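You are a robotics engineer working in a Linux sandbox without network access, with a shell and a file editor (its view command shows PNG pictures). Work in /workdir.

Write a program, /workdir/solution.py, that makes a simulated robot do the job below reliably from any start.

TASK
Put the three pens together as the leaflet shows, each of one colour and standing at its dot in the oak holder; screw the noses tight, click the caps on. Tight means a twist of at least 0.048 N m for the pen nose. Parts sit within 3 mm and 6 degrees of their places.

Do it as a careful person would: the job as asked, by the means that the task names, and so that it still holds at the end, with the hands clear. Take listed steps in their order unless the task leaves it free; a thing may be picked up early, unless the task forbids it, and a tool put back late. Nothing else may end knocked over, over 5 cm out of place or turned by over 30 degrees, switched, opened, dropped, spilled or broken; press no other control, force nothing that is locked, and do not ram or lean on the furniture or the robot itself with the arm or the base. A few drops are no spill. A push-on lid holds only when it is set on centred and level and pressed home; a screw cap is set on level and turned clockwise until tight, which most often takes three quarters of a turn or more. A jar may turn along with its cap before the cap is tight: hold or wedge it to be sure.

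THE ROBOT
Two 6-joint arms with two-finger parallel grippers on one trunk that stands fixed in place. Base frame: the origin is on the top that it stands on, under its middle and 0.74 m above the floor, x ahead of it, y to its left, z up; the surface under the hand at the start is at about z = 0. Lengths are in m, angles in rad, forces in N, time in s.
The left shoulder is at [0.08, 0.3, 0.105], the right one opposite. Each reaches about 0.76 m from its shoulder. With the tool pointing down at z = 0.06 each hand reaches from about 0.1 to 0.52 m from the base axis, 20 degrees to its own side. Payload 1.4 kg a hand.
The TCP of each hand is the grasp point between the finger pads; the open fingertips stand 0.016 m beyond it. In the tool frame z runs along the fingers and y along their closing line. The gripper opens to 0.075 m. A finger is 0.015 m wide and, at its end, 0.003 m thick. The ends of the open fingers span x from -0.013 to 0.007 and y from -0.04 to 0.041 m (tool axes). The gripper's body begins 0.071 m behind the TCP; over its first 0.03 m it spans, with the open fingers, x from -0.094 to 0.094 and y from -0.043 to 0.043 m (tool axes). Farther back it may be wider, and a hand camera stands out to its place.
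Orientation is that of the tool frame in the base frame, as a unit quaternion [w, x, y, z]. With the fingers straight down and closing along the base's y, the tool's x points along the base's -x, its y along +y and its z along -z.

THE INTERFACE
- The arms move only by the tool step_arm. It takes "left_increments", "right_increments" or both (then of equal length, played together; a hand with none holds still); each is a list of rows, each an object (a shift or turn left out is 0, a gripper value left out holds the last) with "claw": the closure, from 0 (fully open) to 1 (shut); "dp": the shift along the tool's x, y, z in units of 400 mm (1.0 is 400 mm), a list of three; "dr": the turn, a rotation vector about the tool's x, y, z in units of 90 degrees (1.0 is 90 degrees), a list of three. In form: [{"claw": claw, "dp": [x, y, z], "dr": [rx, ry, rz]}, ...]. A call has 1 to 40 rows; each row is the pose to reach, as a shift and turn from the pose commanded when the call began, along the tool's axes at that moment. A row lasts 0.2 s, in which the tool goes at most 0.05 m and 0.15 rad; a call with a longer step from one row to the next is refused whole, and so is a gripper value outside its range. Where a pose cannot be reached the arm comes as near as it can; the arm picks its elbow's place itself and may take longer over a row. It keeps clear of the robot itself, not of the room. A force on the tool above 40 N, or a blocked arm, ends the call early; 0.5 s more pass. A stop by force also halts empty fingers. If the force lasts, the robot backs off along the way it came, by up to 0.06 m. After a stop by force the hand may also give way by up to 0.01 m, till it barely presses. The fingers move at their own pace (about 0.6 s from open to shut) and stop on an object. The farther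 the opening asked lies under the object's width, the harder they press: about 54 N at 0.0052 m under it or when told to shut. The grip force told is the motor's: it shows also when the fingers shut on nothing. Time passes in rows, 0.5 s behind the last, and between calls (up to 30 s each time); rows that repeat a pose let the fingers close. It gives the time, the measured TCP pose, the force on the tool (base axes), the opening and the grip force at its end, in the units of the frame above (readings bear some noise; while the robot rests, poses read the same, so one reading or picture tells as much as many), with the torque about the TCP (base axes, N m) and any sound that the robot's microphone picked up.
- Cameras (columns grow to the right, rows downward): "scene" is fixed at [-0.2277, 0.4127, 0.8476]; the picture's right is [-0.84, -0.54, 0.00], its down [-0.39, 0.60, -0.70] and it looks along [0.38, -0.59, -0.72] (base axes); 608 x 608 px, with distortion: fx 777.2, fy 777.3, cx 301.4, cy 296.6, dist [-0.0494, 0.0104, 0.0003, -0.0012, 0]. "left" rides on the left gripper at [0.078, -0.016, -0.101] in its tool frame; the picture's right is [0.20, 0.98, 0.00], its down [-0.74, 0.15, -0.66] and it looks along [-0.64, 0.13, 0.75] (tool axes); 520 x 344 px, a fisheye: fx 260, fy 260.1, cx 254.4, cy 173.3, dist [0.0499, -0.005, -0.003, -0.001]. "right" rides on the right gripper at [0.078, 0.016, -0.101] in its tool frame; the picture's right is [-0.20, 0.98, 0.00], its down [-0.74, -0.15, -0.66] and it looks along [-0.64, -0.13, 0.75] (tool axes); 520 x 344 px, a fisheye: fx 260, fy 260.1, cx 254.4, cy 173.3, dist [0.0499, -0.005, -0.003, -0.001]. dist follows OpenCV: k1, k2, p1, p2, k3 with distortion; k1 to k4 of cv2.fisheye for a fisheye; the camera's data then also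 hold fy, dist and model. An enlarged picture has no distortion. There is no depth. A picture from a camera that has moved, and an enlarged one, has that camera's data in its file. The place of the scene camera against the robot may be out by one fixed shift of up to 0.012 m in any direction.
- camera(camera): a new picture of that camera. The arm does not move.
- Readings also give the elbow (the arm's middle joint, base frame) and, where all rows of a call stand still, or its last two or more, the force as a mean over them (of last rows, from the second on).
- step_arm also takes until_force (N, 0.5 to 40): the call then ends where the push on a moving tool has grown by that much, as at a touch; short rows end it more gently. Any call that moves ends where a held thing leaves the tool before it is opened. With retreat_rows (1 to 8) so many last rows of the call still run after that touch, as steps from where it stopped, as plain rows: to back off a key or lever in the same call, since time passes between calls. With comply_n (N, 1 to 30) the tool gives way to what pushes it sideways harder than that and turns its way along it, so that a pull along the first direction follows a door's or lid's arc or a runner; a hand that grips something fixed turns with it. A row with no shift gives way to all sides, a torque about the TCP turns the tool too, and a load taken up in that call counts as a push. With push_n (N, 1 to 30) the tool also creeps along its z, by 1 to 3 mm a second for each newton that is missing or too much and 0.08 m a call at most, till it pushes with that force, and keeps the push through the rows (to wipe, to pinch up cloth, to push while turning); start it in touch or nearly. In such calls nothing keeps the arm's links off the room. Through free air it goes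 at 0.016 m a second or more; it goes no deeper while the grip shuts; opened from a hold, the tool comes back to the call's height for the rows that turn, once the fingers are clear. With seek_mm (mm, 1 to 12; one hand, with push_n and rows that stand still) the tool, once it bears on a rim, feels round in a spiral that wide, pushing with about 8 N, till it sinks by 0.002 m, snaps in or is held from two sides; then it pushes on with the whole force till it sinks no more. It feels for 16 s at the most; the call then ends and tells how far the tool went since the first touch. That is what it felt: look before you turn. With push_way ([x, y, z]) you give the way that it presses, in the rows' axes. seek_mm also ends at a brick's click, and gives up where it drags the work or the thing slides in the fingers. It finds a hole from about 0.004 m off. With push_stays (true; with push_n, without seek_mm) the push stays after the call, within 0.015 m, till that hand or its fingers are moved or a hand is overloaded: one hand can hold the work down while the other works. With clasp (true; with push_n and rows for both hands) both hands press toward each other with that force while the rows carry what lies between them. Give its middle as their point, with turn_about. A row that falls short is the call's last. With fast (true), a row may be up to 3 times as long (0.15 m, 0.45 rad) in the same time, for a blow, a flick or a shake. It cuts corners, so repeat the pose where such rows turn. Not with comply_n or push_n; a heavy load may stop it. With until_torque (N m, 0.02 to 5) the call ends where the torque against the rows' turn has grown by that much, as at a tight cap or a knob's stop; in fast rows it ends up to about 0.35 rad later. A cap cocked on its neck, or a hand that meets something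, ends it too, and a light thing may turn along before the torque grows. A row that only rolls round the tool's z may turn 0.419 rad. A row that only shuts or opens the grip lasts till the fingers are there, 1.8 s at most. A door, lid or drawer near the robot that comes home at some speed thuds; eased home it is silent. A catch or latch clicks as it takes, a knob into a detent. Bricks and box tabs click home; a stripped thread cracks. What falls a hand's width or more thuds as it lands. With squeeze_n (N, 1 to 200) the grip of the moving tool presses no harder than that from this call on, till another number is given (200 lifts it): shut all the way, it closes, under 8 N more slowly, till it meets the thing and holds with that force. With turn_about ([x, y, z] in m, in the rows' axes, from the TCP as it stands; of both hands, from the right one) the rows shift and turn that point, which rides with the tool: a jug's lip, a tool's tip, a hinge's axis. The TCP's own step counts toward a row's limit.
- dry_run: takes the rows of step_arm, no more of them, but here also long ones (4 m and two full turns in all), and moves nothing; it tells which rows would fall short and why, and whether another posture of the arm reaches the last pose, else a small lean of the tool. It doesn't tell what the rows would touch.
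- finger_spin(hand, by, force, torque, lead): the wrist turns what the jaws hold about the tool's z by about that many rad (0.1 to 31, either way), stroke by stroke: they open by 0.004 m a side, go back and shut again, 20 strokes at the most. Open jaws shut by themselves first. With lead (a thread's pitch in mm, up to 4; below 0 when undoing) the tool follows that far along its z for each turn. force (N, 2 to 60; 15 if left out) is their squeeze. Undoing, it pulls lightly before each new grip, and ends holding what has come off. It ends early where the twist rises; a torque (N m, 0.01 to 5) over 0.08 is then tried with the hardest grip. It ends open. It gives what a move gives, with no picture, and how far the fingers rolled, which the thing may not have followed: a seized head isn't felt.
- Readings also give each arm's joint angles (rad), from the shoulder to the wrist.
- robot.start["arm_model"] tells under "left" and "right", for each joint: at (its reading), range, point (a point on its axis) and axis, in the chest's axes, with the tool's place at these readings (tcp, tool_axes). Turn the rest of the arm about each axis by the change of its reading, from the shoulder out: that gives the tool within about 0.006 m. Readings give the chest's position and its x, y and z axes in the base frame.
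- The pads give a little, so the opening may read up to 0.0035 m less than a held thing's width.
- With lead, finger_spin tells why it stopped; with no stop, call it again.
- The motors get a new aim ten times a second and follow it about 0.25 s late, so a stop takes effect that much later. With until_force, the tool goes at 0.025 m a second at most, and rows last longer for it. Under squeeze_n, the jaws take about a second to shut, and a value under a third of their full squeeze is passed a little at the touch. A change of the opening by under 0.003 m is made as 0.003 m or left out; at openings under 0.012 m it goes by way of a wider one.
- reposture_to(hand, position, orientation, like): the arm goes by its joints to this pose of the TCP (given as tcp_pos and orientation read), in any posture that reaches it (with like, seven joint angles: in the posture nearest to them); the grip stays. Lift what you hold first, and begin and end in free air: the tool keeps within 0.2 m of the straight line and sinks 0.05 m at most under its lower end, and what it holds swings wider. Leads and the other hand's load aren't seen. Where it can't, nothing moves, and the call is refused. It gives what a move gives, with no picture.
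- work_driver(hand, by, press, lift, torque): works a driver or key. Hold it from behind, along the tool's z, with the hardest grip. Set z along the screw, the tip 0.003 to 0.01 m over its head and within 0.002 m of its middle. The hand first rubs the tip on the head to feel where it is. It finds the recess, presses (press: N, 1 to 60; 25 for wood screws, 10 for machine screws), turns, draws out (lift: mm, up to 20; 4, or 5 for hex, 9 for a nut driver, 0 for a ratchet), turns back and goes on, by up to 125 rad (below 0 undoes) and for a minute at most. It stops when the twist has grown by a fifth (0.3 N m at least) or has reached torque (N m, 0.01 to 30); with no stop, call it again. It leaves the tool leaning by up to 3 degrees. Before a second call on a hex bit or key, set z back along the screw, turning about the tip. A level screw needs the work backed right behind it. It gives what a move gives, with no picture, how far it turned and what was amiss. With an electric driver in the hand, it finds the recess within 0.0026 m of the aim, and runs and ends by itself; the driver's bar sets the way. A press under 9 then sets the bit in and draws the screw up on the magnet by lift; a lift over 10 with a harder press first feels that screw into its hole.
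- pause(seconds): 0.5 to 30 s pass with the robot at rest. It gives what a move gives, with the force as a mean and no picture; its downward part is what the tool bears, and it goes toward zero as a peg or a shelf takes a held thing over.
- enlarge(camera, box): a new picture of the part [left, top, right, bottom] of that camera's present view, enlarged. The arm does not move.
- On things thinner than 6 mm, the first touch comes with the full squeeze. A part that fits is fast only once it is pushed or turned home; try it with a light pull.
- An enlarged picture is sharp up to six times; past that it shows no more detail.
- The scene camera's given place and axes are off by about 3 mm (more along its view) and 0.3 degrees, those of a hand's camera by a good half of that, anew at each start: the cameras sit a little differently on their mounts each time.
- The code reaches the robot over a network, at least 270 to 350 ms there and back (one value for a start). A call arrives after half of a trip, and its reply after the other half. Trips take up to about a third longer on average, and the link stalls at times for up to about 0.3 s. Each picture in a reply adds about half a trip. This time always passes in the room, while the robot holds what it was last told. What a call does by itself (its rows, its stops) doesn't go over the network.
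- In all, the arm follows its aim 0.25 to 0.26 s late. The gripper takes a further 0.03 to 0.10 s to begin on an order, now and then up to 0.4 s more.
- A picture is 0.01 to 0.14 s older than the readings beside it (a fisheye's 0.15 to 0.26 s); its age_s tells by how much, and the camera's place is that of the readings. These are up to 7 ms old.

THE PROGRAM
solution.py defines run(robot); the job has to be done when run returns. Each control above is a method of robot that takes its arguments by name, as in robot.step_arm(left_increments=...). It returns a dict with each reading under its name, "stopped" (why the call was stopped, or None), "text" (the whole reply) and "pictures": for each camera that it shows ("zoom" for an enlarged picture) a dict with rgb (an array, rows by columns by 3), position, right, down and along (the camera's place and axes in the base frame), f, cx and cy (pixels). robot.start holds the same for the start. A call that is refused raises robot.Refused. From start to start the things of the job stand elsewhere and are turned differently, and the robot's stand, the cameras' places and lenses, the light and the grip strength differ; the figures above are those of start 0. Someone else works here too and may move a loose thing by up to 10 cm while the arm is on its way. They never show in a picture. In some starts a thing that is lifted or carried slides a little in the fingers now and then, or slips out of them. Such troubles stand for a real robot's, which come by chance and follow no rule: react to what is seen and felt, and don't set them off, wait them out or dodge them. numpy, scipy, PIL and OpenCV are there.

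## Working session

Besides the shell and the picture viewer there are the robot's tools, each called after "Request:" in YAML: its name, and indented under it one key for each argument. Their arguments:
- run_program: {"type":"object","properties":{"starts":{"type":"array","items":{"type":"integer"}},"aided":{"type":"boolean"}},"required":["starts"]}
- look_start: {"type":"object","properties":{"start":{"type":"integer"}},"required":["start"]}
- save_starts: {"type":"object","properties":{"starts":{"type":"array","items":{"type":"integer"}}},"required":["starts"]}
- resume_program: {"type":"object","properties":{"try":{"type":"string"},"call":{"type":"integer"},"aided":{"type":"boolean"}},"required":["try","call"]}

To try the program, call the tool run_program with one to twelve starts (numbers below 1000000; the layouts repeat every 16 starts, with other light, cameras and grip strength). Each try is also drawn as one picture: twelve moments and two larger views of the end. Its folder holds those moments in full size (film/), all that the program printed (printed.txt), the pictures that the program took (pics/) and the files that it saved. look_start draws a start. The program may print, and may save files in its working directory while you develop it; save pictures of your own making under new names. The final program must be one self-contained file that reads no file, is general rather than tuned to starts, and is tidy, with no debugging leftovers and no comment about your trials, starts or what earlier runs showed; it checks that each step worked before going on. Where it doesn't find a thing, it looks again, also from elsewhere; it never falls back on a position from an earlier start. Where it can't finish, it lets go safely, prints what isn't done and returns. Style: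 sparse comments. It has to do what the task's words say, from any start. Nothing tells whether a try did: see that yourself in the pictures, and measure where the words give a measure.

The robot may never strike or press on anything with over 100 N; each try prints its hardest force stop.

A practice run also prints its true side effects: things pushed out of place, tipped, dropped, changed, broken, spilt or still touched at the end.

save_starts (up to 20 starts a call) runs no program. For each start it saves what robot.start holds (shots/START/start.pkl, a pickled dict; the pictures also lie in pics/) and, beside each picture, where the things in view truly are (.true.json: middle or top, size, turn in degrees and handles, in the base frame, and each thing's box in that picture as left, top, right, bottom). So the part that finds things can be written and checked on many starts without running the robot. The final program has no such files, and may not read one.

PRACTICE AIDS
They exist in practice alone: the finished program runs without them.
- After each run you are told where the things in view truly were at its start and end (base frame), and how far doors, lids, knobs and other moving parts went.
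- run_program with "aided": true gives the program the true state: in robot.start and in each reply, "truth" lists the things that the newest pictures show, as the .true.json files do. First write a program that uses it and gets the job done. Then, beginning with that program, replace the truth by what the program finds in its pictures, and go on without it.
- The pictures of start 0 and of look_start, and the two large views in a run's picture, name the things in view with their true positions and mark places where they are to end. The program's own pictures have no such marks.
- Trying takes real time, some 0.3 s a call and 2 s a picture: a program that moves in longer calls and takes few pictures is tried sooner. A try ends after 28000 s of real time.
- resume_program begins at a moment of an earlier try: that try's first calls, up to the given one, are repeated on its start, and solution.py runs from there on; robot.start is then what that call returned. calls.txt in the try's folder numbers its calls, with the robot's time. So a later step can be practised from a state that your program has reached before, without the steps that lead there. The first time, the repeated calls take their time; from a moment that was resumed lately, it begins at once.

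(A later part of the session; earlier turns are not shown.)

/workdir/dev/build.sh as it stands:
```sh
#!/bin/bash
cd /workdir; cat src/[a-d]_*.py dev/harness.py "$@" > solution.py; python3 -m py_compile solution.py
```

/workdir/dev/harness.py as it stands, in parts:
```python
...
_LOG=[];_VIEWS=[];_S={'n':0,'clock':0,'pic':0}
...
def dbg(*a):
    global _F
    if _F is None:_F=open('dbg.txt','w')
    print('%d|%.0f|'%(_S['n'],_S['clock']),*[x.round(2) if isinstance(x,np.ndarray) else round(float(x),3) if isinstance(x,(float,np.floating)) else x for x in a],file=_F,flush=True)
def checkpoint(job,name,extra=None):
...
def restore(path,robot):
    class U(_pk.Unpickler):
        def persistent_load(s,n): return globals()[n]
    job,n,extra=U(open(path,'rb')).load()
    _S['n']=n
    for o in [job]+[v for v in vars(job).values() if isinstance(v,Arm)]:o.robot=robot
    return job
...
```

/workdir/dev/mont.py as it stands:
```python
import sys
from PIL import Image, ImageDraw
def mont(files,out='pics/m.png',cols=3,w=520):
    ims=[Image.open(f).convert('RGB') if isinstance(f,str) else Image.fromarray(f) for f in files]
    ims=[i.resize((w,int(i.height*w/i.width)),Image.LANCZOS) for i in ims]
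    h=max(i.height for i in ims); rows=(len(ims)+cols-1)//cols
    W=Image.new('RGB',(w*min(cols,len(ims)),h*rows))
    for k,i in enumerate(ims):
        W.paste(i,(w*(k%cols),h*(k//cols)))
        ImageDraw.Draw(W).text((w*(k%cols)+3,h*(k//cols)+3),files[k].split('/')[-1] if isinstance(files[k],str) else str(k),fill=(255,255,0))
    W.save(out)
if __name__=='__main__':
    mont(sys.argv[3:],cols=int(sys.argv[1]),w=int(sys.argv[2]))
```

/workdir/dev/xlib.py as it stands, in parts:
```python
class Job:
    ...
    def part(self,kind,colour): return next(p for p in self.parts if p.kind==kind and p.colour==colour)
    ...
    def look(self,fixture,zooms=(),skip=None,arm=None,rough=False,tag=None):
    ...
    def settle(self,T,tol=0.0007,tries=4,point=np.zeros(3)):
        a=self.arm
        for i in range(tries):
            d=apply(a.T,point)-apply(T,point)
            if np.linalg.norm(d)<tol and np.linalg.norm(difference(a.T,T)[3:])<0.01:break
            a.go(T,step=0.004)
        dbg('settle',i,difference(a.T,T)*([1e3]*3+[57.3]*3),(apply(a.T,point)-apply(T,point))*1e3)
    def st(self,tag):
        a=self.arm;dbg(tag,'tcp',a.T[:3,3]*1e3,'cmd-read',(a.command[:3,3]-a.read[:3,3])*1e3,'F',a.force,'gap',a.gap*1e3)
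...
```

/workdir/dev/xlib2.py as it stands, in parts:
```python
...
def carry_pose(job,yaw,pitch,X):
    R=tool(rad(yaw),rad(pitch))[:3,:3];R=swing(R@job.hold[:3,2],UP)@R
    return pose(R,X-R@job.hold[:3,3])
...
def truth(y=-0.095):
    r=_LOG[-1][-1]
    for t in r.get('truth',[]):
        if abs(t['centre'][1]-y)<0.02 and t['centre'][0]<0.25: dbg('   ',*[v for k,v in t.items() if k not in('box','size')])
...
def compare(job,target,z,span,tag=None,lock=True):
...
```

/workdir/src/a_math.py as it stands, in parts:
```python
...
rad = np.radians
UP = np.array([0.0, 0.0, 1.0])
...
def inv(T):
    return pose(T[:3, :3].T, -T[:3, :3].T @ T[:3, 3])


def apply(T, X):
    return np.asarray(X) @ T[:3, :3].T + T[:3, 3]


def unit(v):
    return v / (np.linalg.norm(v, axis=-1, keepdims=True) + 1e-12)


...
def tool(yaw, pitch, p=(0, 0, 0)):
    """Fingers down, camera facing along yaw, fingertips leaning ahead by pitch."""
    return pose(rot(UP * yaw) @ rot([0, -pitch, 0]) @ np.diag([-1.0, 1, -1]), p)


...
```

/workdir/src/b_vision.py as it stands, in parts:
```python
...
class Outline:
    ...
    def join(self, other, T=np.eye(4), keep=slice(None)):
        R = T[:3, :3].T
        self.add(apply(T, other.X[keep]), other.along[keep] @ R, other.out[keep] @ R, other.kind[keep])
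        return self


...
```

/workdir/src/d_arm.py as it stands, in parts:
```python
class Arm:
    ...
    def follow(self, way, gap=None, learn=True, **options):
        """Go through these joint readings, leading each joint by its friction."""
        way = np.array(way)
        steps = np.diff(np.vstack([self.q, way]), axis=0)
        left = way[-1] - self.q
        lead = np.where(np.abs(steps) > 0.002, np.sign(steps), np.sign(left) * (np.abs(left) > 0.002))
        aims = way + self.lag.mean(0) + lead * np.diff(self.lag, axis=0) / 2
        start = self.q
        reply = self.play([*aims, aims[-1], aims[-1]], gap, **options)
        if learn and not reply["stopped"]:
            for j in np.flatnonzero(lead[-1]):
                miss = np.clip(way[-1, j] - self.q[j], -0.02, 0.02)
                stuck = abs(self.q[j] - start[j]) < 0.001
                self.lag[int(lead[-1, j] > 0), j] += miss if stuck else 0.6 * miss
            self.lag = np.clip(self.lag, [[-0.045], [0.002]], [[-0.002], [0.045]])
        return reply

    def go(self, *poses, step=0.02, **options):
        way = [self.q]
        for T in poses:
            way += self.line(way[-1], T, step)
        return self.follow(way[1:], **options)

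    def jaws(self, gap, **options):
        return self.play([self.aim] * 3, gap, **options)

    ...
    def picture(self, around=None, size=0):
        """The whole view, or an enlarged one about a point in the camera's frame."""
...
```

```bash
cd /workdir; d=$(ls -d runs/* | tail -1); cut -c1-220 $d/dbg.txt | grep -v look; python3 dev/mont.py 4 400 $d/ov_*nose.jpg
```

```text
97|0|    sight right blue barrel 0.488 41 [ 1.11  1.02 -0.  ] lean -0.02
97|0|    sight left blue barrel 1.0 79 [0.19 0.33 0.  ] lean -0.109
97|0|    sight right blue nose 0.96 24 [1.62 0.58 0.  ] lean 0.013
97|0|    sight left blue nose 0.682 30 [-1.34  0.09  0.  ] lean -0.081
97|0| compare target [0.08 1.12 0.  ] held [-1.51  1.96 -0.2 ] OFF [-4.29  2.56 33.19]
99|176| settle 1 [ 0.46 -0.34 -0.18  0.   -0.03  0.24] [ 0.46 -0.34 -0.18]
100|178| a tcp [194.84 -96.37 112.78] cmd-read [-0.38 -0.47 -3.39] F [1.2 1.  1.9] gap 10.9
103|178|    sight right blue barrel 0.476 40 [ 0.06  1.09 -0.  ] lean -0.025
103|178|    sight left blue barrel 0.975 77 [-0.19  0.71  0.  ] lean -0.083
103|178|    sight right blue nose 0.404 19 [0.19 2.15 0.  ] lean -0.11
103|178|    sight left blue nose 0.63 29 [0.28 1.27 0.  ] lean -0.105
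103|178| compare target [-0.2  0.1  0. ] held [ 0.29 -0.05  0.51] OFF [ 0.3  -0.93 10.19]
105|184| settle 1 [ 0.31  0.08 -0.35  0.05  0.   -0.09] [ 0.31  0.1  -0.35]
108|184|    sight right blue barrel 0.469 38 [-0.03  1.24  0.  ] lean -0.093
108|184|    sight left blue barrel 0.962 76 [0.07 0.7  0.  ] lean -0.065
108|184|    sight right blue nose 0.581 25 [-0.08  1.79  0.  ] lean -0.077
108|184|    sight left blue nose 0.717 33 [0.3  0.74 0.  ] lean -0.115
108|184| compare target [ 0.08 -0.05  0.  ] held [ 0.31 -0.06  0.02] OFF [ 0.22 -0.2   1.48]
110|200| creep [-0.22  0.2   0.3 ] 12.385 e [-0.86 -9.17 -0.66 -3.23 -3.04 -0.76] dq [-1.84 -2.51  0.12 -1.91 -1.2   0.14]
112|211| creep [-0.38 -0.35 -0.3 ] 9.657 e [-2.37 -4.35  8.71 -0.58 -2.36 -1.48] dq [-0.71 -1.28  2.5  -1.21  0.01 -0.71]
114|231| creep [-0.39  0.2   0.08] 17.673 e [-0.05 -5.41  0.4  -3.12 -4.01  0.18] dq [-2.28 -2.03 -0.34 -0.46  0.15 -0.27]
115|232| crept [-1.01  0.34 -0.53]
118|232|    sight right blue barrel 0.452 38 [ 0.05  1.24 -0.  ] lean 0.003
118|232|    sight left blue barrel 0.988 80 [0.29 0.51 0.  ] lean -0.09
118|232|    sight right blue nose 0.698 30 [-0.04  1.47  0.  ] lean -0.096
118|232|    sight left blue nose 0.609 28 [0.23 0.46 0.  ] lean -0.117
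118|232| compare target [0.29 0.   0.  ] held [ 0.23 -0.05 -0.07] OFF [ 1.44 -0.53  2.26]
120|261| creep [-1.44  0.53 -0.26] 25.0 e [ 0.86 -1.52  3.32 -2.73 -4.66  0.4 ] dq [-1.12  0.5   0.66  0.19 -1.45 -1.13]
122|288| creep [-1.14  0.72 -0.3 ] 25.0 e [ 0.5  -0.23  1.17 -3.55 -5.8   0.52] dq [-0.01  0.57 -0.58  0.01 -0.02  1.99]
124|314| creep [-1.24  0.52 -0.3 ] 25.0 e [ 0.27 -1.6   2.59 -2.46 -5.81  2.11] dq [ 0.3  -0.76  1.17 -0.41 -0.01  0.3 ]
125|315| crept [-1.45  0.92 -0.25]
128|315|    sight right blue barrel 0.476 40 [-0.02  1.02 -0.  ] lean 0.004
128|315|    sight left blue barrel 0.987 74 [0.55 0.21 0.  ] lean -0.095
128|315|    sight right blue nose 0.756 31 [-0.04  1.3   0.  ] lean -0.125
128|315|    sight left blue nose 0.587 27 [0.53 0.18 0.  ] lean -0.101
128|315| compare target [ 0.56 -0.13  0.  ] held [ 0.55 -0.11 -0.03] OFF [ 1.63 -0.81  1.96]
130|344| creep [-1.63  0.81  0.04] 25.0 e [ 0.37 -3.69  3.16 -3.68 -5.43  0.16] dq [-1.37 -0.29 -0.13 -1.05 -1.35  0.61]
132|371| creep [-1.72  0.64 -0.3 ] 25.0 e [-0.01 -1.92  3.67 -1.63 -5.81  2.19] dq [-0.6   0.53  0.63  0.19 -1.46 -0.61]
134|398| creep [-1.37  0.75 -0.3 ] 25.0 e [ 0.25 -0.93  2.23 -3.02 -5.79  0.4 ] dq [ 0.29 -0.76  1.17 -0.41 -0.01  0.29]
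135|399| crept [-1.58  1.05 -0.22]
138|399|    sight right blue barrel 0.458 38 [-0.02  0.55 -0.  ] lean -0.031
138|399|    sight left blue barrel 0.973 73 [0.42 0.2  0.  ] lean -0.106
138|399|    sight right blue nose 0.794 27 [0.   0.75 0.  ] lean -0.119
138|399|    sight left blue nose 0.587 27 [0.41 0.07 0.  ] lean -0.092
138|399| compare target [ 0.44 -0.1   0.  ] held [ 0.42 -0.08 -0.13] OFF [ 1.76 -0.96  1.71]
140|427| creep [-1.76  0.96  0.29] 25.0 e [-2.82 -5.31  1.08 -1.28 -4.38  0.38] dq [ 1.19 -2.05  1.69 -1.    1.45  1.21]
142|454| creep [-0.63  0.51  0.09] 25.0 e [ 2.55 -3.   -1.42 -2.46 -3.    0.34] dq [ 0.27 -0.26  0.26 -0.   -0.    0.27]
144|481| creep [-0.6   0.57 -0.02] 25.0 e [-2.69 -1.9  -0.91 -3.66 -5.77 -0.9 ] dq [ 0.49  0.53 -0.94  0.4  -0.01  0.49]
145|482| crept [ 0.08 -0.16 -0.23]
145|482| CHECKPOINT e call 145
146|484| dip tcp [193.78 -95.48 102.31] cmd-read [  1.75  -0.33 -11.34] F [-2.3 -3.1  6.4] gap 10.9
149|484|    sight right blue barrel 0.329 23 [ 0.17 -1.18 -0.  ] lean 0.008
149|484|    sight left blue barrel 0.89 65 [-1.54  0.09 -0.  ] lean -0.592
149|484|    sight right blue nose 0.828 24 [0.05 0.5  0.  ] lean -0.075
149|484|    sight left blue nose 0.913 42 [-0.45  0.47  0.  ] lean -0.119
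149|484| compare target [-1.6   0.52  0.  ] held [-0.45  0.1   0.23] OFF [ 0.45 -0.58 -0.16]
149|484|     pen barrel [0.192, -0.094, 0.044] -142.0 2 [0.006, 0.082]
149|484|     pen refill [0.192, -0.094, 0.062] -142.0 0 [0.01, 0.114]
149|484|     pen nose [0.192, -0.095, 0.1] -30.0 1 [0.082, 0.118]
149|484| CHECKPOINT f call 149
```

View /workdir/pics/m.png

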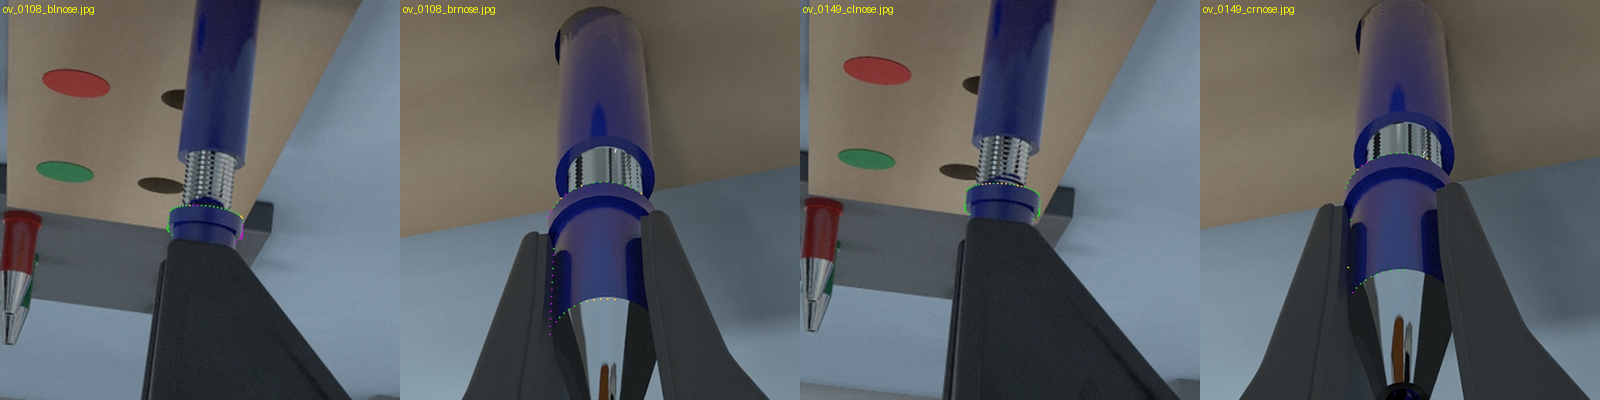

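```bash
cd /workdir; cat > dev/x3.py <<'E'
def devrun(robot):
    job=restore('/workdir/runs/018_start9/ck_f.pkl',robot);a=job.arm;p=job.held;l=job.left
    bar=job.part('barrel','blue')
    for yaw in(-15,-30,-45,-58):
        T=carry_pose(job,yaw,0,np.array([0.1935,-0.0945,0.075]))
        a.go(T,step=0.002,learn=False);job.st('turn')
        compare(job,bar,0.076,0.002,'c');truth()
    checkpoint(job,'g')
E
bash dev/build.sh dev/xlib.py dev/xlib2.py dev/x3.py
```

```text
(no output)
```

Request:
resume_program:
  try: "018_start9"
  call: 149
  aided: true

```text
start 9: the program ran to its end; ended at 501 s after 16 calls; force stops 0; side effects: pn nose blue is still touched; picture: runs/019_start9/film.png
truly, at the start (base frame, m): pen barrel middle [0.217, 0.075, 0.043], turned -90.0 degrees; pen refill middle [0.153, 0.025, 0.057], turned -90.0 degrees; pen barrel middle [0.217, 0.025, 0.043], turned -90.0 degrees; pen refill middle [0.153, 0.075, 0.057], turned -90.0 degrees; pen barrel middle [0.217, 0.125, 0.043], turned -90.0 degrees; pen refill middle [0.153, 0.125, 0.057], turned -90.0 degrees; pen nose middle [0.153, -0.445, 0.03], turned -90.0 degrees; pen cap middle [0.218, -0.395, 0.042], turned -90.0 degrees; pen nose middle [0.153, -0.345, 0.03], turned -90.0 degrees; pen cap middle [0.218, -0.345, 0.042], turned -90.0 degrees; pen nose middle [0.153, -0.395, 0.03], turned -90.0 degrees; pen cap middle [0.218, -0.445, 0.042], turned -90.0 degrees; leaflet middle [0.475, -0.056, 0.133], turned -97.0 degrees; magazine file middle [0.475, -0.68, 0.155], turned -92.0 degrees
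truly, at the end (base frame, m): pen barrel middle [0.193, -0.096, 0.044], turned 167.0 degrees; pen refill middle [0.192, -0.095, 0.062], turned 168.0 degrees; pen barrel middle [0.217, 0.025, 0.043], turned -90.0 degrees; pen refill middle [0.153, 0.075, 0.057], turned -90.0 degrees; pen barrel middle [0.217, 0.125, 0.043], turned -90.0 degrees; pen refill middle [0.153, 0.125, 0.057], turned -90.0 degrees; pen nose middle [0.192, -0.096, 0.093], turned -87.0 degrees; pen nose middle [0.153, -0.345, 0.03], turned -90.0 degrees; pen cap middle [0.218, -0.345, 0.042], turned -90.0 degrees; pen nose middle [0.153, -0.395, 0.03], turned -90.0 degrees; leaflet middle [0.475, -0.056, 0.133], turned -97.0 degrees
```

```bash
cd /workdir; d=$(ls -d runs/* | tail -1); cut -c1-220 $d/dbg.txt | grep -v 'look\|sight'; python3 dev/mont.py 4 400 $d/ov_*lnose.jpg $d/ov_*rnose.jpg
```

```text
150|488| turn tcp [194.28 -96.12  95.87] cmd-read [ 1.71 -3.16 -1.02] F [3.1 4.3 1.4] gap 10.9
153|488| compare target [0.65 0.42 0.  ] held [ 0.53 -0.25 -0.38] OFF [-0.18 -1.08 -7.19]
153|488|     pen barrel [0.193, -0.095, 0.044] -149.0 1 [0.006, 0.082]
153|488|     pen refill [0.192, -0.095, 0.062] -148.0 1 [0.01, 0.114]
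153|488|     pen nose [0.192, -0.095, 0.093] -43.0 1 [0.075, 0.111]
154|492| turn tcp [191.71 -95.61  95.51] cmd-read [-1.59 -5.75  0.4 ] F [3.  4.4 1.6] gap 10.9
157|492| compare target [-0.59 -0.19  0.  ] held [-0.07  0.06  0.51] OFF [-0.14 -0.63 -6.97]
157|492|     pen barrel [0.192, -0.094, 0.044] -164.0 1 [0.006, 0.082]
157|492|     pen refill [0.191, -0.094, 0.062] -164.0 1 [0.01, 0.114]
157|492|     pen nose [0.191, -0.094, 0.093] -59.0 1 [0.075, 0.111]
158|496| turn tcp [192.5  -96.37  94.74] cmd-read [-2.57 -4.82  0.36] F [2.7 3.6 0.5] gap 10.9
161|496| compare target [ 0.72 -1.26  0.  ] held [-0.27  0.41 -0.08] OFF [-0.27 -0.18 -6.45]
161|496|     pen barrel [0.193, -0.095, 0.044] -180.0 1 [0.006, 0.082]
161|496|     pen refill [0.192, -0.095, 0.062] -179.0 1 [0.01, 0.114]
161|496|     pen nose [0.192, -0.095, 0.093] -74.0 1 [0.075, 0.111]
162|499| turn tcp [192.11 -95.88  95.56] cmd-read [-4.41 -4.08 -0.58] F [3.9 2.9 1.8] gap 10.9
165|499| compare target [ 0.41 -2.1   0.  ] held [ 0.04 -0.11  1.25] OFF [-0.5   1.45 -5.85]
165|499|     pen barrel [0.193, -0.096, 0.044] 167.0 1 [0.006, 0.082]
165|499|     pen refill [0.192, -0.095, 0.062] 168.0 1 [0.01, 0.114]
165|499|     pen nose [0.192, -0.096, 0.093] -87.0 1 [0.075, 0.111]
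165|499| CHECKPOINT g call 165
```

View /workdir/pics/m.png

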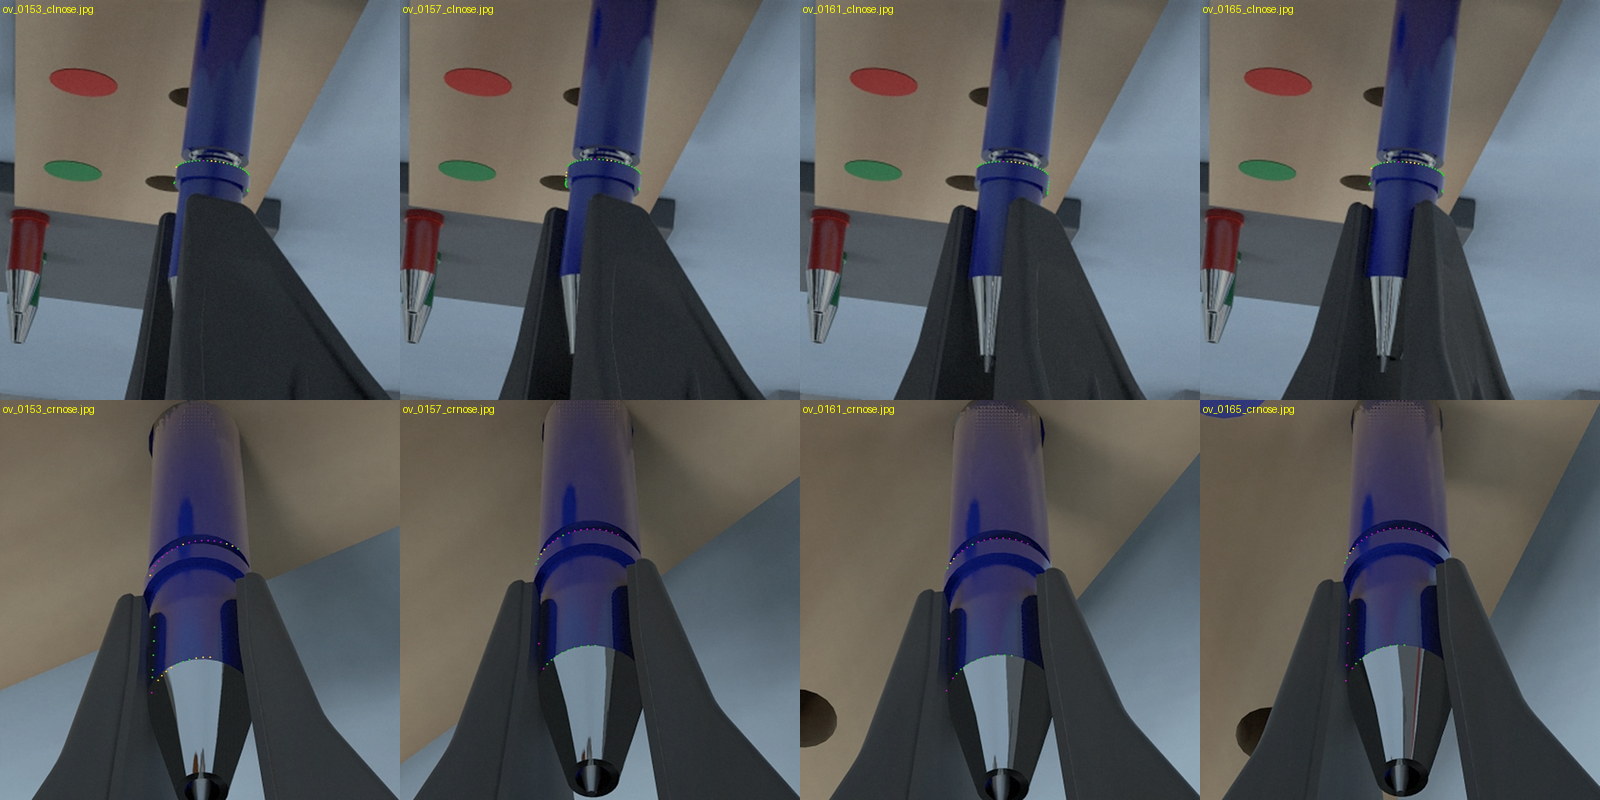

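```bash
cd /workdir; cat >> dev/xlib2.py <<'E'
def yaws(job,y=-0.095):
    job.left.picture(apply(inv(job.left.T@job.left.mount),np.array([0.193,y,0.075])),60)
    d={t['name'][4:]:t for t in _LOG[-1][-1].get('truth',[]) if abs(t['centre'][1]-y)<0.02 and t['centre'][0]<0.25}
    return ' '.join('%s %s t%s z%s'%(k,t['yaw'],t['tilt'],t['foot_top_z'][0]) for k,t in d.items() if k!='refill')
def stroke(job,X,y0,y1,off,squeeze):
    a=job.arm
    P=lambda y,d=0:tool(rad(y),0,X+d)
    a.jaws(0.024)
    a.go(P(y0));job.look(job.holder);job.settle(P(y0),0.0012)
    a.jaws(0,squeeze_n=squeeze)
    a.go(P(y0,off),step=0.003,learn=False);job.st('wedge');dbg(yaws(job))
    r=a.go(P(y1,off),learn=False);job.st('turned');dbg(yaws(job),r['right_ft_torque'],r['right_finger_force'],'lag6',(a.aim-a.q)*1e3)
    a.go(P(y1),step=0.003,learn=False)
E
cat > dev/x3.py <<'E'
def devrun(robot):
    job=restore('/workdir/runs/019_start9/ck_g.pkl',robot);a=job.arm;job.held=None
    X=np.array([0.193,-0.095,0.096]);rr=unit(np.array([0.133,0.205,0]))
    for off in (rr*0.006,rr*0.010,-rr*0.010,-UP*0.012,-UP*0.02):
        dbg('OFFSET',off*1e3)
        stroke(job,X,75,-15,off,20)
    checkpoint(job,'h')
E
bash dev/build.sh dev/xlib.py dev/xlib2.py dev/x3.py
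```

```text
(no output)
```

Request:
resume_program:
  try: "019_start9"
  call: 165
  aided: true

```text
start 9: the program crashed; ended at 510 s after 5 calls; force stops 0; side effects: none; picture: runs/020_start9/film.png
truly, at the start (base frame, m): pen barrel middle [0.217, 0.075, 0.043], turned -90.0 degrees; pen refill middle [0.153, 0.025, 0.057], turned -90.0 degrees; pen barrel middle [0.217, 0.025, 0.043], turned -90.0 degrees; pen refill middle [0.153, 0.075, 0.057], turned -90.0 degrees; pen barrel middle [0.217, 0.125, 0.043], turned -90.0 degrees; pen refill middle [0.153, 0.125, 0.057], turned -90.0 degrees; pen nose middle [0.153, -0.445, 0.03], turned -90.0 degrees; pen cap middle [0.218, -0.395, 0.042], turned -90.0 degrees; pen nose middle [0.153, -0.345, 0.03], turned -90.0 degrees; pen cap middle [0.218, -0.345, 0.042], turned -90.0 degrees; pen nose middle [0.153, -0.395, 0.03], turned -90.0 degrees; pen cap middle [0.218, -0.445, 0.042], turned -90.0 degrees; leaflet middle [0.475, -0.056, 0.133], turned -97.0 degrees; magazine file middle [0.475, -0.68, 0.155], turned -92.0 degrees
truly, at the end (base frame, m): pen barrel middle [0.194, -0.095, 0.044], turned 167.0 degrees; pen refill middle [0.193, -0.095, 0.062], turned 168.0 degrees; pen barrel middle [0.217, 0.025, 0.043], turned -90.0 degrees; pen refill middle [0.153, 0.075, 0.057], turned -90.0 degrees; pen barrel middle [0.217, 0.125, 0.043], turned -90.0 degrees; pen refill middle [0.153, 0.125, 0.057], turned -90.0 degrees; pen nose middle [0.194, -0.095, 0.093], turned -87.0 degrees; pen nose middle [0.153, -0.345, 0.03], turned -90.0 degrees; pen cap middle [0.218, -0.345, 0.042], turned -90.0 degrees; pen nose middle [0.153, -0.395, 0.03], turned -90.0 degrees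; leaflet middle [0.475, -0.056, 0.133], turned -97.0 degrees
Traceback (most recent call last):
  File "solution.py", line 612, in run
    try: devrun(rob)
         ~~~~~~^^^^^
  File "solution.py", line 818, in devrun
    stroke(job,X,75,-15,off,20)
    ~~~~~~^^^^^^^^^^^^^^^^^^^^^
  File "solution.py", line 808, in stroke
    a.go(P(y0));job.look(job.holder);job.settle(P(y0),0.0012)
                                     ~~~~~~~~~~^^^^^^^^^^^^^^
  File "solution.py", line 678, in settle
    a.go(T,step=0.004)
    ~~~~^^^^^^^^^^^^^^
  File "solution.py", line 517, in go
    return self.follow(way[1:], **options)
           ~~~~~~~~~~~^^^^^^^^^^^^^^^^^^^^
  File "solution.py", line 504, in follow
    reply = self.play([*aims, aims[-1], aims[-1]], gap, **options)
  File "solution.py", line 477, in play
    reply = self.note(self.robot.step_arm(**{self.side + "_increments": self.rows(some, gap)}, **options))
                      ~~~~~~~~~~~~~~~~~~~^^^^^^^^^^^^^^^^^^^^^^^^^^^^^^^^^^^^^^^^^^^^^^^^^^^^^^^^^^^^^^^^
  File "solution.py", line 564, in g
    r=f(**k)
Refused: row 1 steps farther than a row can; nothing moved
```

```bash
cd /workdir; d=$(ls -d runs/* | tail -1); cut -c1-220 $d/dbg.txt | grep -v 'look\|sight\|settle'
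```

```text
165|0| OFFSET [3.27 5.03 0.  ]
167|508|   <step_arm> None ['right hand out of reach, approached as far as the arm can: row 21 (row 21: the arm would meet the other arm; short by 0.0 m and 0.087 rad)']
169|510|   <step_arm> None ['right hand out of reach, approached as far as the arm can: row 1 (row 1: the arm would meet the other arm; short by 0.008 m and 0.14 rad)']
```

```bash
cd /workdir; sed -i 's/        if learn and not reply\["stopped"\]:/        if learn and not reply["stopped"] and "out of reach" not in reply["text"]:/' src/d_arm.py
sed -i 's/^    X=np.array(\[0.193,-0.095,0.096\]);/    l=job.left;l.go(shift([0,0.07,0.01])@l.T);job.look(job.holder,arm=l,rough=True)\n&/' dev/x3.py
bash dev/build.sh dev/xlib.py dev/xlib2.py dev/x3.py
```

```text
(no output)
```

Request:
resume_program:
  try: "019_start9"
  call: 165
  aided: true

```text
start 9: the program ran to its end; ended at 608 s after 54 calls; force stops 0; side effects: pn nose blue is still touched; picture: runs/021_start9/film.png
truly, at the start (base frame, m): pen barrel middle [0.217, 0.075, 0.043], turned -90.0 degrees; pen refill middle [0.153, 0.025, 0.057], turned -90.0 degrees; pen barrel middle [0.217, 0.025, 0.043], turned -90.0 degrees; pen refill middle [0.153, 0.075, 0.057], turned -90.0 degrees; pen barrel middle [0.217, 0.125, 0.043], turned -90.0 degrees; pen refill middle [0.153, 0.125, 0.057], turned -90.0 degrees; pen nose middle [0.153, -0.445, 0.03], turned -90.0 degrees; pen cap middle [0.218, -0.395, 0.042], turned -90.0 degrees; pen nose middle [0.153, -0.345, 0.03], turned -90.0 degrees; pen cap middle [0.218, -0.345, 0.042], turned -90.0 degrees; pen nose middle [0.153, -0.395, 0.03], turned -90.0 degrees; pen cap middle [0.218, -0.445, 0.042], turned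 -90.0 degrees; leaflet middle [0.475, -0.056, 0.133], turned -97.0 degrees; magazine file middle [0.475, -0.68, 0.155], turned -92.0 degrees
truly, at the end (base frame, m): pen barrel middle [0.193, -0.095, 0.044], turned -89.0 degrees; pen barrel middle [0.217, 0.025, 0.043], turned -90.0 degrees; pen refill middle [0.153, 0.075, 0.057], turned -90.0 degrees; pen barrel middle [0.217, 0.125, 0.043], turned -90.0 degrees; pen refill middle [0.153, 0.125, 0.057], turned -90.0 degrees; pen nose middle [0.193, -0.094, 0.093], turned -176.0 degrees; pen cap middle [0.218, -0.395, 0.042], turned -90.0 degrees; pen nose middle [0.153, -0.345, 0.03], turned -90.0 degrees; pen cap middle [0.218, -0.345, 0.042], turned -90.0 degrees; pen nose middle [0.153, -0.395, 0.03], turned -90.0 degrees; pen cap middle [0.218, -0.445, 0.042], turned -90.0 degrees; leaflet middle [0.475, -0.056, 0.133], turned -97.0 degrees
```

```bash
cd /workdir; d=$(ls -d runs/* | tail -1); cut -c1-220 $d/dbg.txt | grep -v 'look\|sight\|settle'
```

```text
167|503| OFFSET [3.27 5.03 0.  ]
174|519| wedge tcp [194.54 -92.94  96.11] cmd-read [2.12 5.88 1.42] F [-2.6 -4.7 -1.4] gap 11.2
175|519| barrel 167.0 t1 z0.006 nose -87.0 t1 z0.076
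176|524| turned tcp [195.87 -92.95  95.51] cmd-read [1.04 1.1  1.12] F [2.9 3.2 2. ] gap 11.2
177|524| barrel 78.0 t2 z0.006 nose -176.0 t2 z0.075 [0.03, -0.01, 0.08] 19.2 lag6 [ -8.42 -20.47  14.65 -18.05  -9.8   18.08]
178|526| OFFSET [5.44 8.39 0.  ]
183|537| wedge tcp [195.67 -92.99  96.23] cmd-read [7.25 9.69 0.75] F [-4.4 -4.5  0.4] gap 11.2
184|537| barrel 77.0 t2 z0.007 nose -178.0 t2 z0.076
185|542| turned tcp [195.33 -91.34  95.74] cmd-read [4.02 3.05 1.15] F [3.6 3.1 2.3] gap 11.2
186|542| barrel -12.0 t2 z0.006 nose 93.0 t2 z0.075 [0.01, 0.01, 0.06] 16.7 lag6 [ -5.97 -20.8   12.03 -29.74  -0.89  18.88]
187|544| OFFSET [-5.44 -8.39 -0.  ]
193|558| wedge tcp [191.86 -97.83  96.72] cmd-read [-6.31 -6.02  0.35] F [3.6 4.3 1.6] gap 11.2
194|558| barrel -13.0 t3 z0.006 nose 93.0 t3 z0.075
195|563| turned tcp [192.45 -97.87  97.77] cmd-read [-8.49 -8.88 -0.03] F [3.  4.8 1.3] gap 10.9
196|563| barrel -87.0 t3 z0.008 nose 3.0 t3 z0.077 [0.05, -0.05, 0.04] 25.6 lag6 [ -4.92 -19.24  21.83  29.93  -6.06  12.31]
197|565| OFFSET [ -0.  -0. -12.]
205|581| wedge tcp [193.3  -95.98  94.84] cmd-read [ -1.42  -0.73 -17.23] F [ 2.7  4.1 15. ] gap 11.2
206|581| barrel -86.0 t2 z0.006 nose 3.0 t2 z0.074
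207|586| turned tcp [192.7  -94.12  94.45] cmd-read [-0.31 -1.18 -8.77] F [3.2 1.5 9. ] gap 11.2
208|586| barrel -88.0 t2 z0.006 nose -86.0 t2 z0.074 [-0.1, -0.02, 0.07] 15.9 lag6 [ -5.31   4.86  31.5  -28.92  -2.47  13.02]
209|588| OFFSET [ -0.  -0. -20.]
215|601| wedge tcp [192.7  -96.15  94.51] cmd-read [ -2.13   0.46 -24.84] F [ 1.3  1.6 18.4] gap 10.9
216|601| barrel -87.0 t1 z0.006 nose -86.0 t2 z0.074
217|606| turned tcp [192.78 -95.18  94.26] cmd-read [ -0.19   0.35 -16.99] F [ 2.5  0.9 13.5] gap 10.9
218|606| barrel -88.0 t2 z0.006 nose -175.0 t2 z0.074 [-0.16, -0.1, 0.09] 25.8 lag6 [ -0.52  23.07  47.6  -53.78  -0.17  22.4 ]
219|608| CHECKPOINT h call 219
```

```bash
cd /workdir; cat > dev/x3.py <<'E'
def devrun(robot):
    job=restore('/workdir/runs/021_start9/ck_h.pkl',robot);a=job.arm;job.held=None
    X=np.array([0.193,-0.095,0.095])
    for i in range(10):
        stroke(job,X,75,-15,-UP*0.022,25)
        checkpoint(job,'i%d'%i)
E
bash dev/build.sh dev/xlib.py dev/xlib2.py dev/x3.py
```

```text
(no output)
```

Request:
resume_program:
  try: "021_start9"
  call: 219
  aided: true

```text
start 9: the program ran to its end; ended at 821 s after 105 calls; force stops 0; side effects: pn nose blue is still touched; picture: runs/022_start9/film.png
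truly, at the start (base frame, m): pen barrel middle [0.217, 0.075, 0.043], turned -90.0 degrees; pen refill middle [0.153, 0.025, 0.057], turned -90.0 degrees; pen barrel middle [0.217, 0.025, 0.043], turned -90.0 degrees; pen refill middle [0.153, 0.075, 0.057], turned -90.0 degrees; pen barrel middle [0.217, 0.125, 0.043], turned -90.0 degrees; pen refill middle [0.153, 0.125, 0.057], turned -90.0 degrees; pen nose middle [0.153, -0.445, 0.03], turned -90.0 degrees; pen cap middle [0.218, -0.395, 0.042], turned -90.0 degrees; pen nose middle [0.153, -0.345, 0.03], turned -90.0 degrees; pen cap middle [0.218, -0.345, 0.042], turned -90.0 degrees; pen nose middle [0.153, -0.395, 0.03], turned -90.0 degrees; pen cap middle [0.218, -0.445, 0.042], turned -90.0 degrees; leaflet middle [0.475, -0.056, 0.133], turned -97.0 degrees; magazine file middle [0.475, -0.68, 0.155], turned -92.0 degrees
truly, at the end (base frame, m): pen barrel middle [0.192, -0.095, 0.045], turned -114.0 degrees; pen refill middle [0.191, -0.094, 0.063], turned -112.0 degrees; pen barrel middle [0.217, 0.025, 0.043], turned -90.0 degrees; pen refill middle [0.153, 0.075, 0.057], turned -90.0 degrees; pen barrel middle [0.217, 0.125, 0.043], turned -90.0 degrees; pen refill middle [0.153, 0.125, 0.057], turned -90.0 degrees; pen nose middle [0.19, -0.094, 0.091], turned 6.0 degrees; pen cap middle [0.218, -0.395, 0.042], turned -90.0 degrees; pen nose middle [0.153, -0.345, 0.03], turned -90.0 degrees; pen cap middle [0.218, -0.345, 0.042], turned -90.0 degrees; pen nose middle [0.153, -0.395, 0.03], turned -90.0 degrees; pen cap middle [0.218, -0.445, 0.042], turned -90.0 degrees; leaflet middle [0.475, -0.056, 0.133], turned -97.0 degrees
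```

```bash
cd /workdir; d=$(ls -d runs/* | tail -1); cut -c1-220 $d/dbg.txt | grep -v 'look\|sight\|settle\|wedge' | grep 'lag6\|turned\|<\|CHECK'; python3 dev/mont.py 5 360 $(ls $d/pics/*zoom.png | awk 'NR%2==0')
```

```text
227|626| turned tcp [193.65 -95.36  93.76] cmd-read [  0.25  -0.56 -19.44] F [ 2.5 -0.8 15.4] gap 10.9
228|626| barrel -90.0 t2 z0.006 nose 95.0 t2 z0.074 [-0.09, -0.09, 0.05] 27.0 lag6 [ -1.99  28.08  52.56 -58.89   3.12  20.38]
229|628| CHECKPOINT i0 call 229
239|650| turned tcp [192.56 -94.85  93.66] cmd-read [ -1.29  -0.64 -19.71] F [ 1.9 -1.3 15.8] gap 10.9
240|650| barrel -91.0 t3 z0.006 nose 5.0 t3 z0.074 [-0.16, -0.02, 0.05] 26.0 lag6 [ -1.83  35.5   48.7  -51.18  -3.55  17.01]
241|652| CHECKPOINT i1 call 241
249|670| turned tcp [192.02 -94.69  93.6 ] cmd-read [ -0.92  -0.28 -19.32] F [ 1.6  0.3 16. ] gap 10.9
250|670| barrel -92.0 t2 z0.006 nose -84.0 t3 z0.073 [-0.15, -0.08, 0.05] 25.7 lag6 [ -2.44  27.8   53.74 -57.59  -3.54  22.52]
251|672| CHECKPOINT i2 call 251
259|691| turned tcp [192.22 -94.49  93.45] cmd-read [ -0.89  -0.23 -19.86] F [ 1.7 -0.7 16.5] gap 10.9
260|691| barrel -94.0 t3 z0.006 nose -174.0 t3 z0.073 [-0.14, -0.05, 0.07] 27.0 lag6 [ -3.06  32.42  51.95 -56.24  -4.61  21.7 ]
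261|693| CHECKPOINT i3 call 261
271|714| turned tcp [192.29 -94.02  91.96] cmd-read [ -1.12  -0.67 -18.12] F [ 1.9  0.2 13.2] gap 11.2
272|714| barrel -99.0 t3 z0.006 nose 95.0 t3 z0.073 [-0.17, 0.03, 0.05] 25.2 lag6 [ -1.65  29.91  47.01 -49.1   -2.2   18.99]
273|717| CHECKPOINT i4 call 273
282|736| turned tcp [193.16 -95.16  93.11] cmd-read [ -1.28   1.19 -18.35] F [ 2.2  0.4 15. ] gap 10.9
283|736| barrel -100.0 t2 z0.006 nose 6.0 t3 z0.073 [-0.15, -0.12, 0.06] 25.7 lag6 [  4.12  25.96  50.65 -56.97  -0.62  31.3 ]
284|738| CHECKPOINT i5 call 284
292|757| turned tcp [191.42 -94.99  92.99] cmd-read [ -0.     0.68 -18.54] F [ 1.6 -0.1 14.2] gap 10.9
293|757| barrel -104.0 t3 z0.006 nose -85.0 t3 z0.072 [-0.12, -0.08, 0.05] 24.6 lag6 [ -1.4   30.11  47.89 -56.83  -2.02  21.77]
294|759| CHECKPOINT i6 call 294
301|776| turned tcp [191.65 -94.41  93.43] cmd-read [ -0.17   0.17 -18.96] F [ 0.2 -1.  14.7] gap 10.9
302|776| barrel -107.0 t3 z0.006 nose -175.0 t3 z0.072 [-0.13, -0.09, 0.07] 26.5 lag6 [ -2.01  28.81  50.76 -57.75  -1.45  22.62]
303|778| CHECKPOINT i7 call 303
310|795| turned tcp [192.55 -94.77  94.02] cmd-read [ -0.76   0.87 -19.99] F [ 0.5 -0.8 14.5] gap 10.9
311|795| barrel -110.0 t2 z0.006 nose 96.0 t3 z0.072 [-0.15, -0.13, 0.06] 25.2 lag6 [ -1.57  30.64  53.84 -61.6   -5.95  25.26]
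312|797| CHECKPOINT i8 call 312
322|818| turned tcp [192.47 -95.23  92.81] cmd-read [ -1.88   0.18 -18.93] F [ 2.9 -0.5 14.8] gap 10.9
323|818| barrel -113.0 t3 z0.006 nose 7.0 t4 z0.072 [-0.14, -0.08, 0.1] 26.2 lag6 [ -0.39  30.14  50.65 -51.88  -5.55  32.26]
324|820| CHECKPOINT i9 call 324
```

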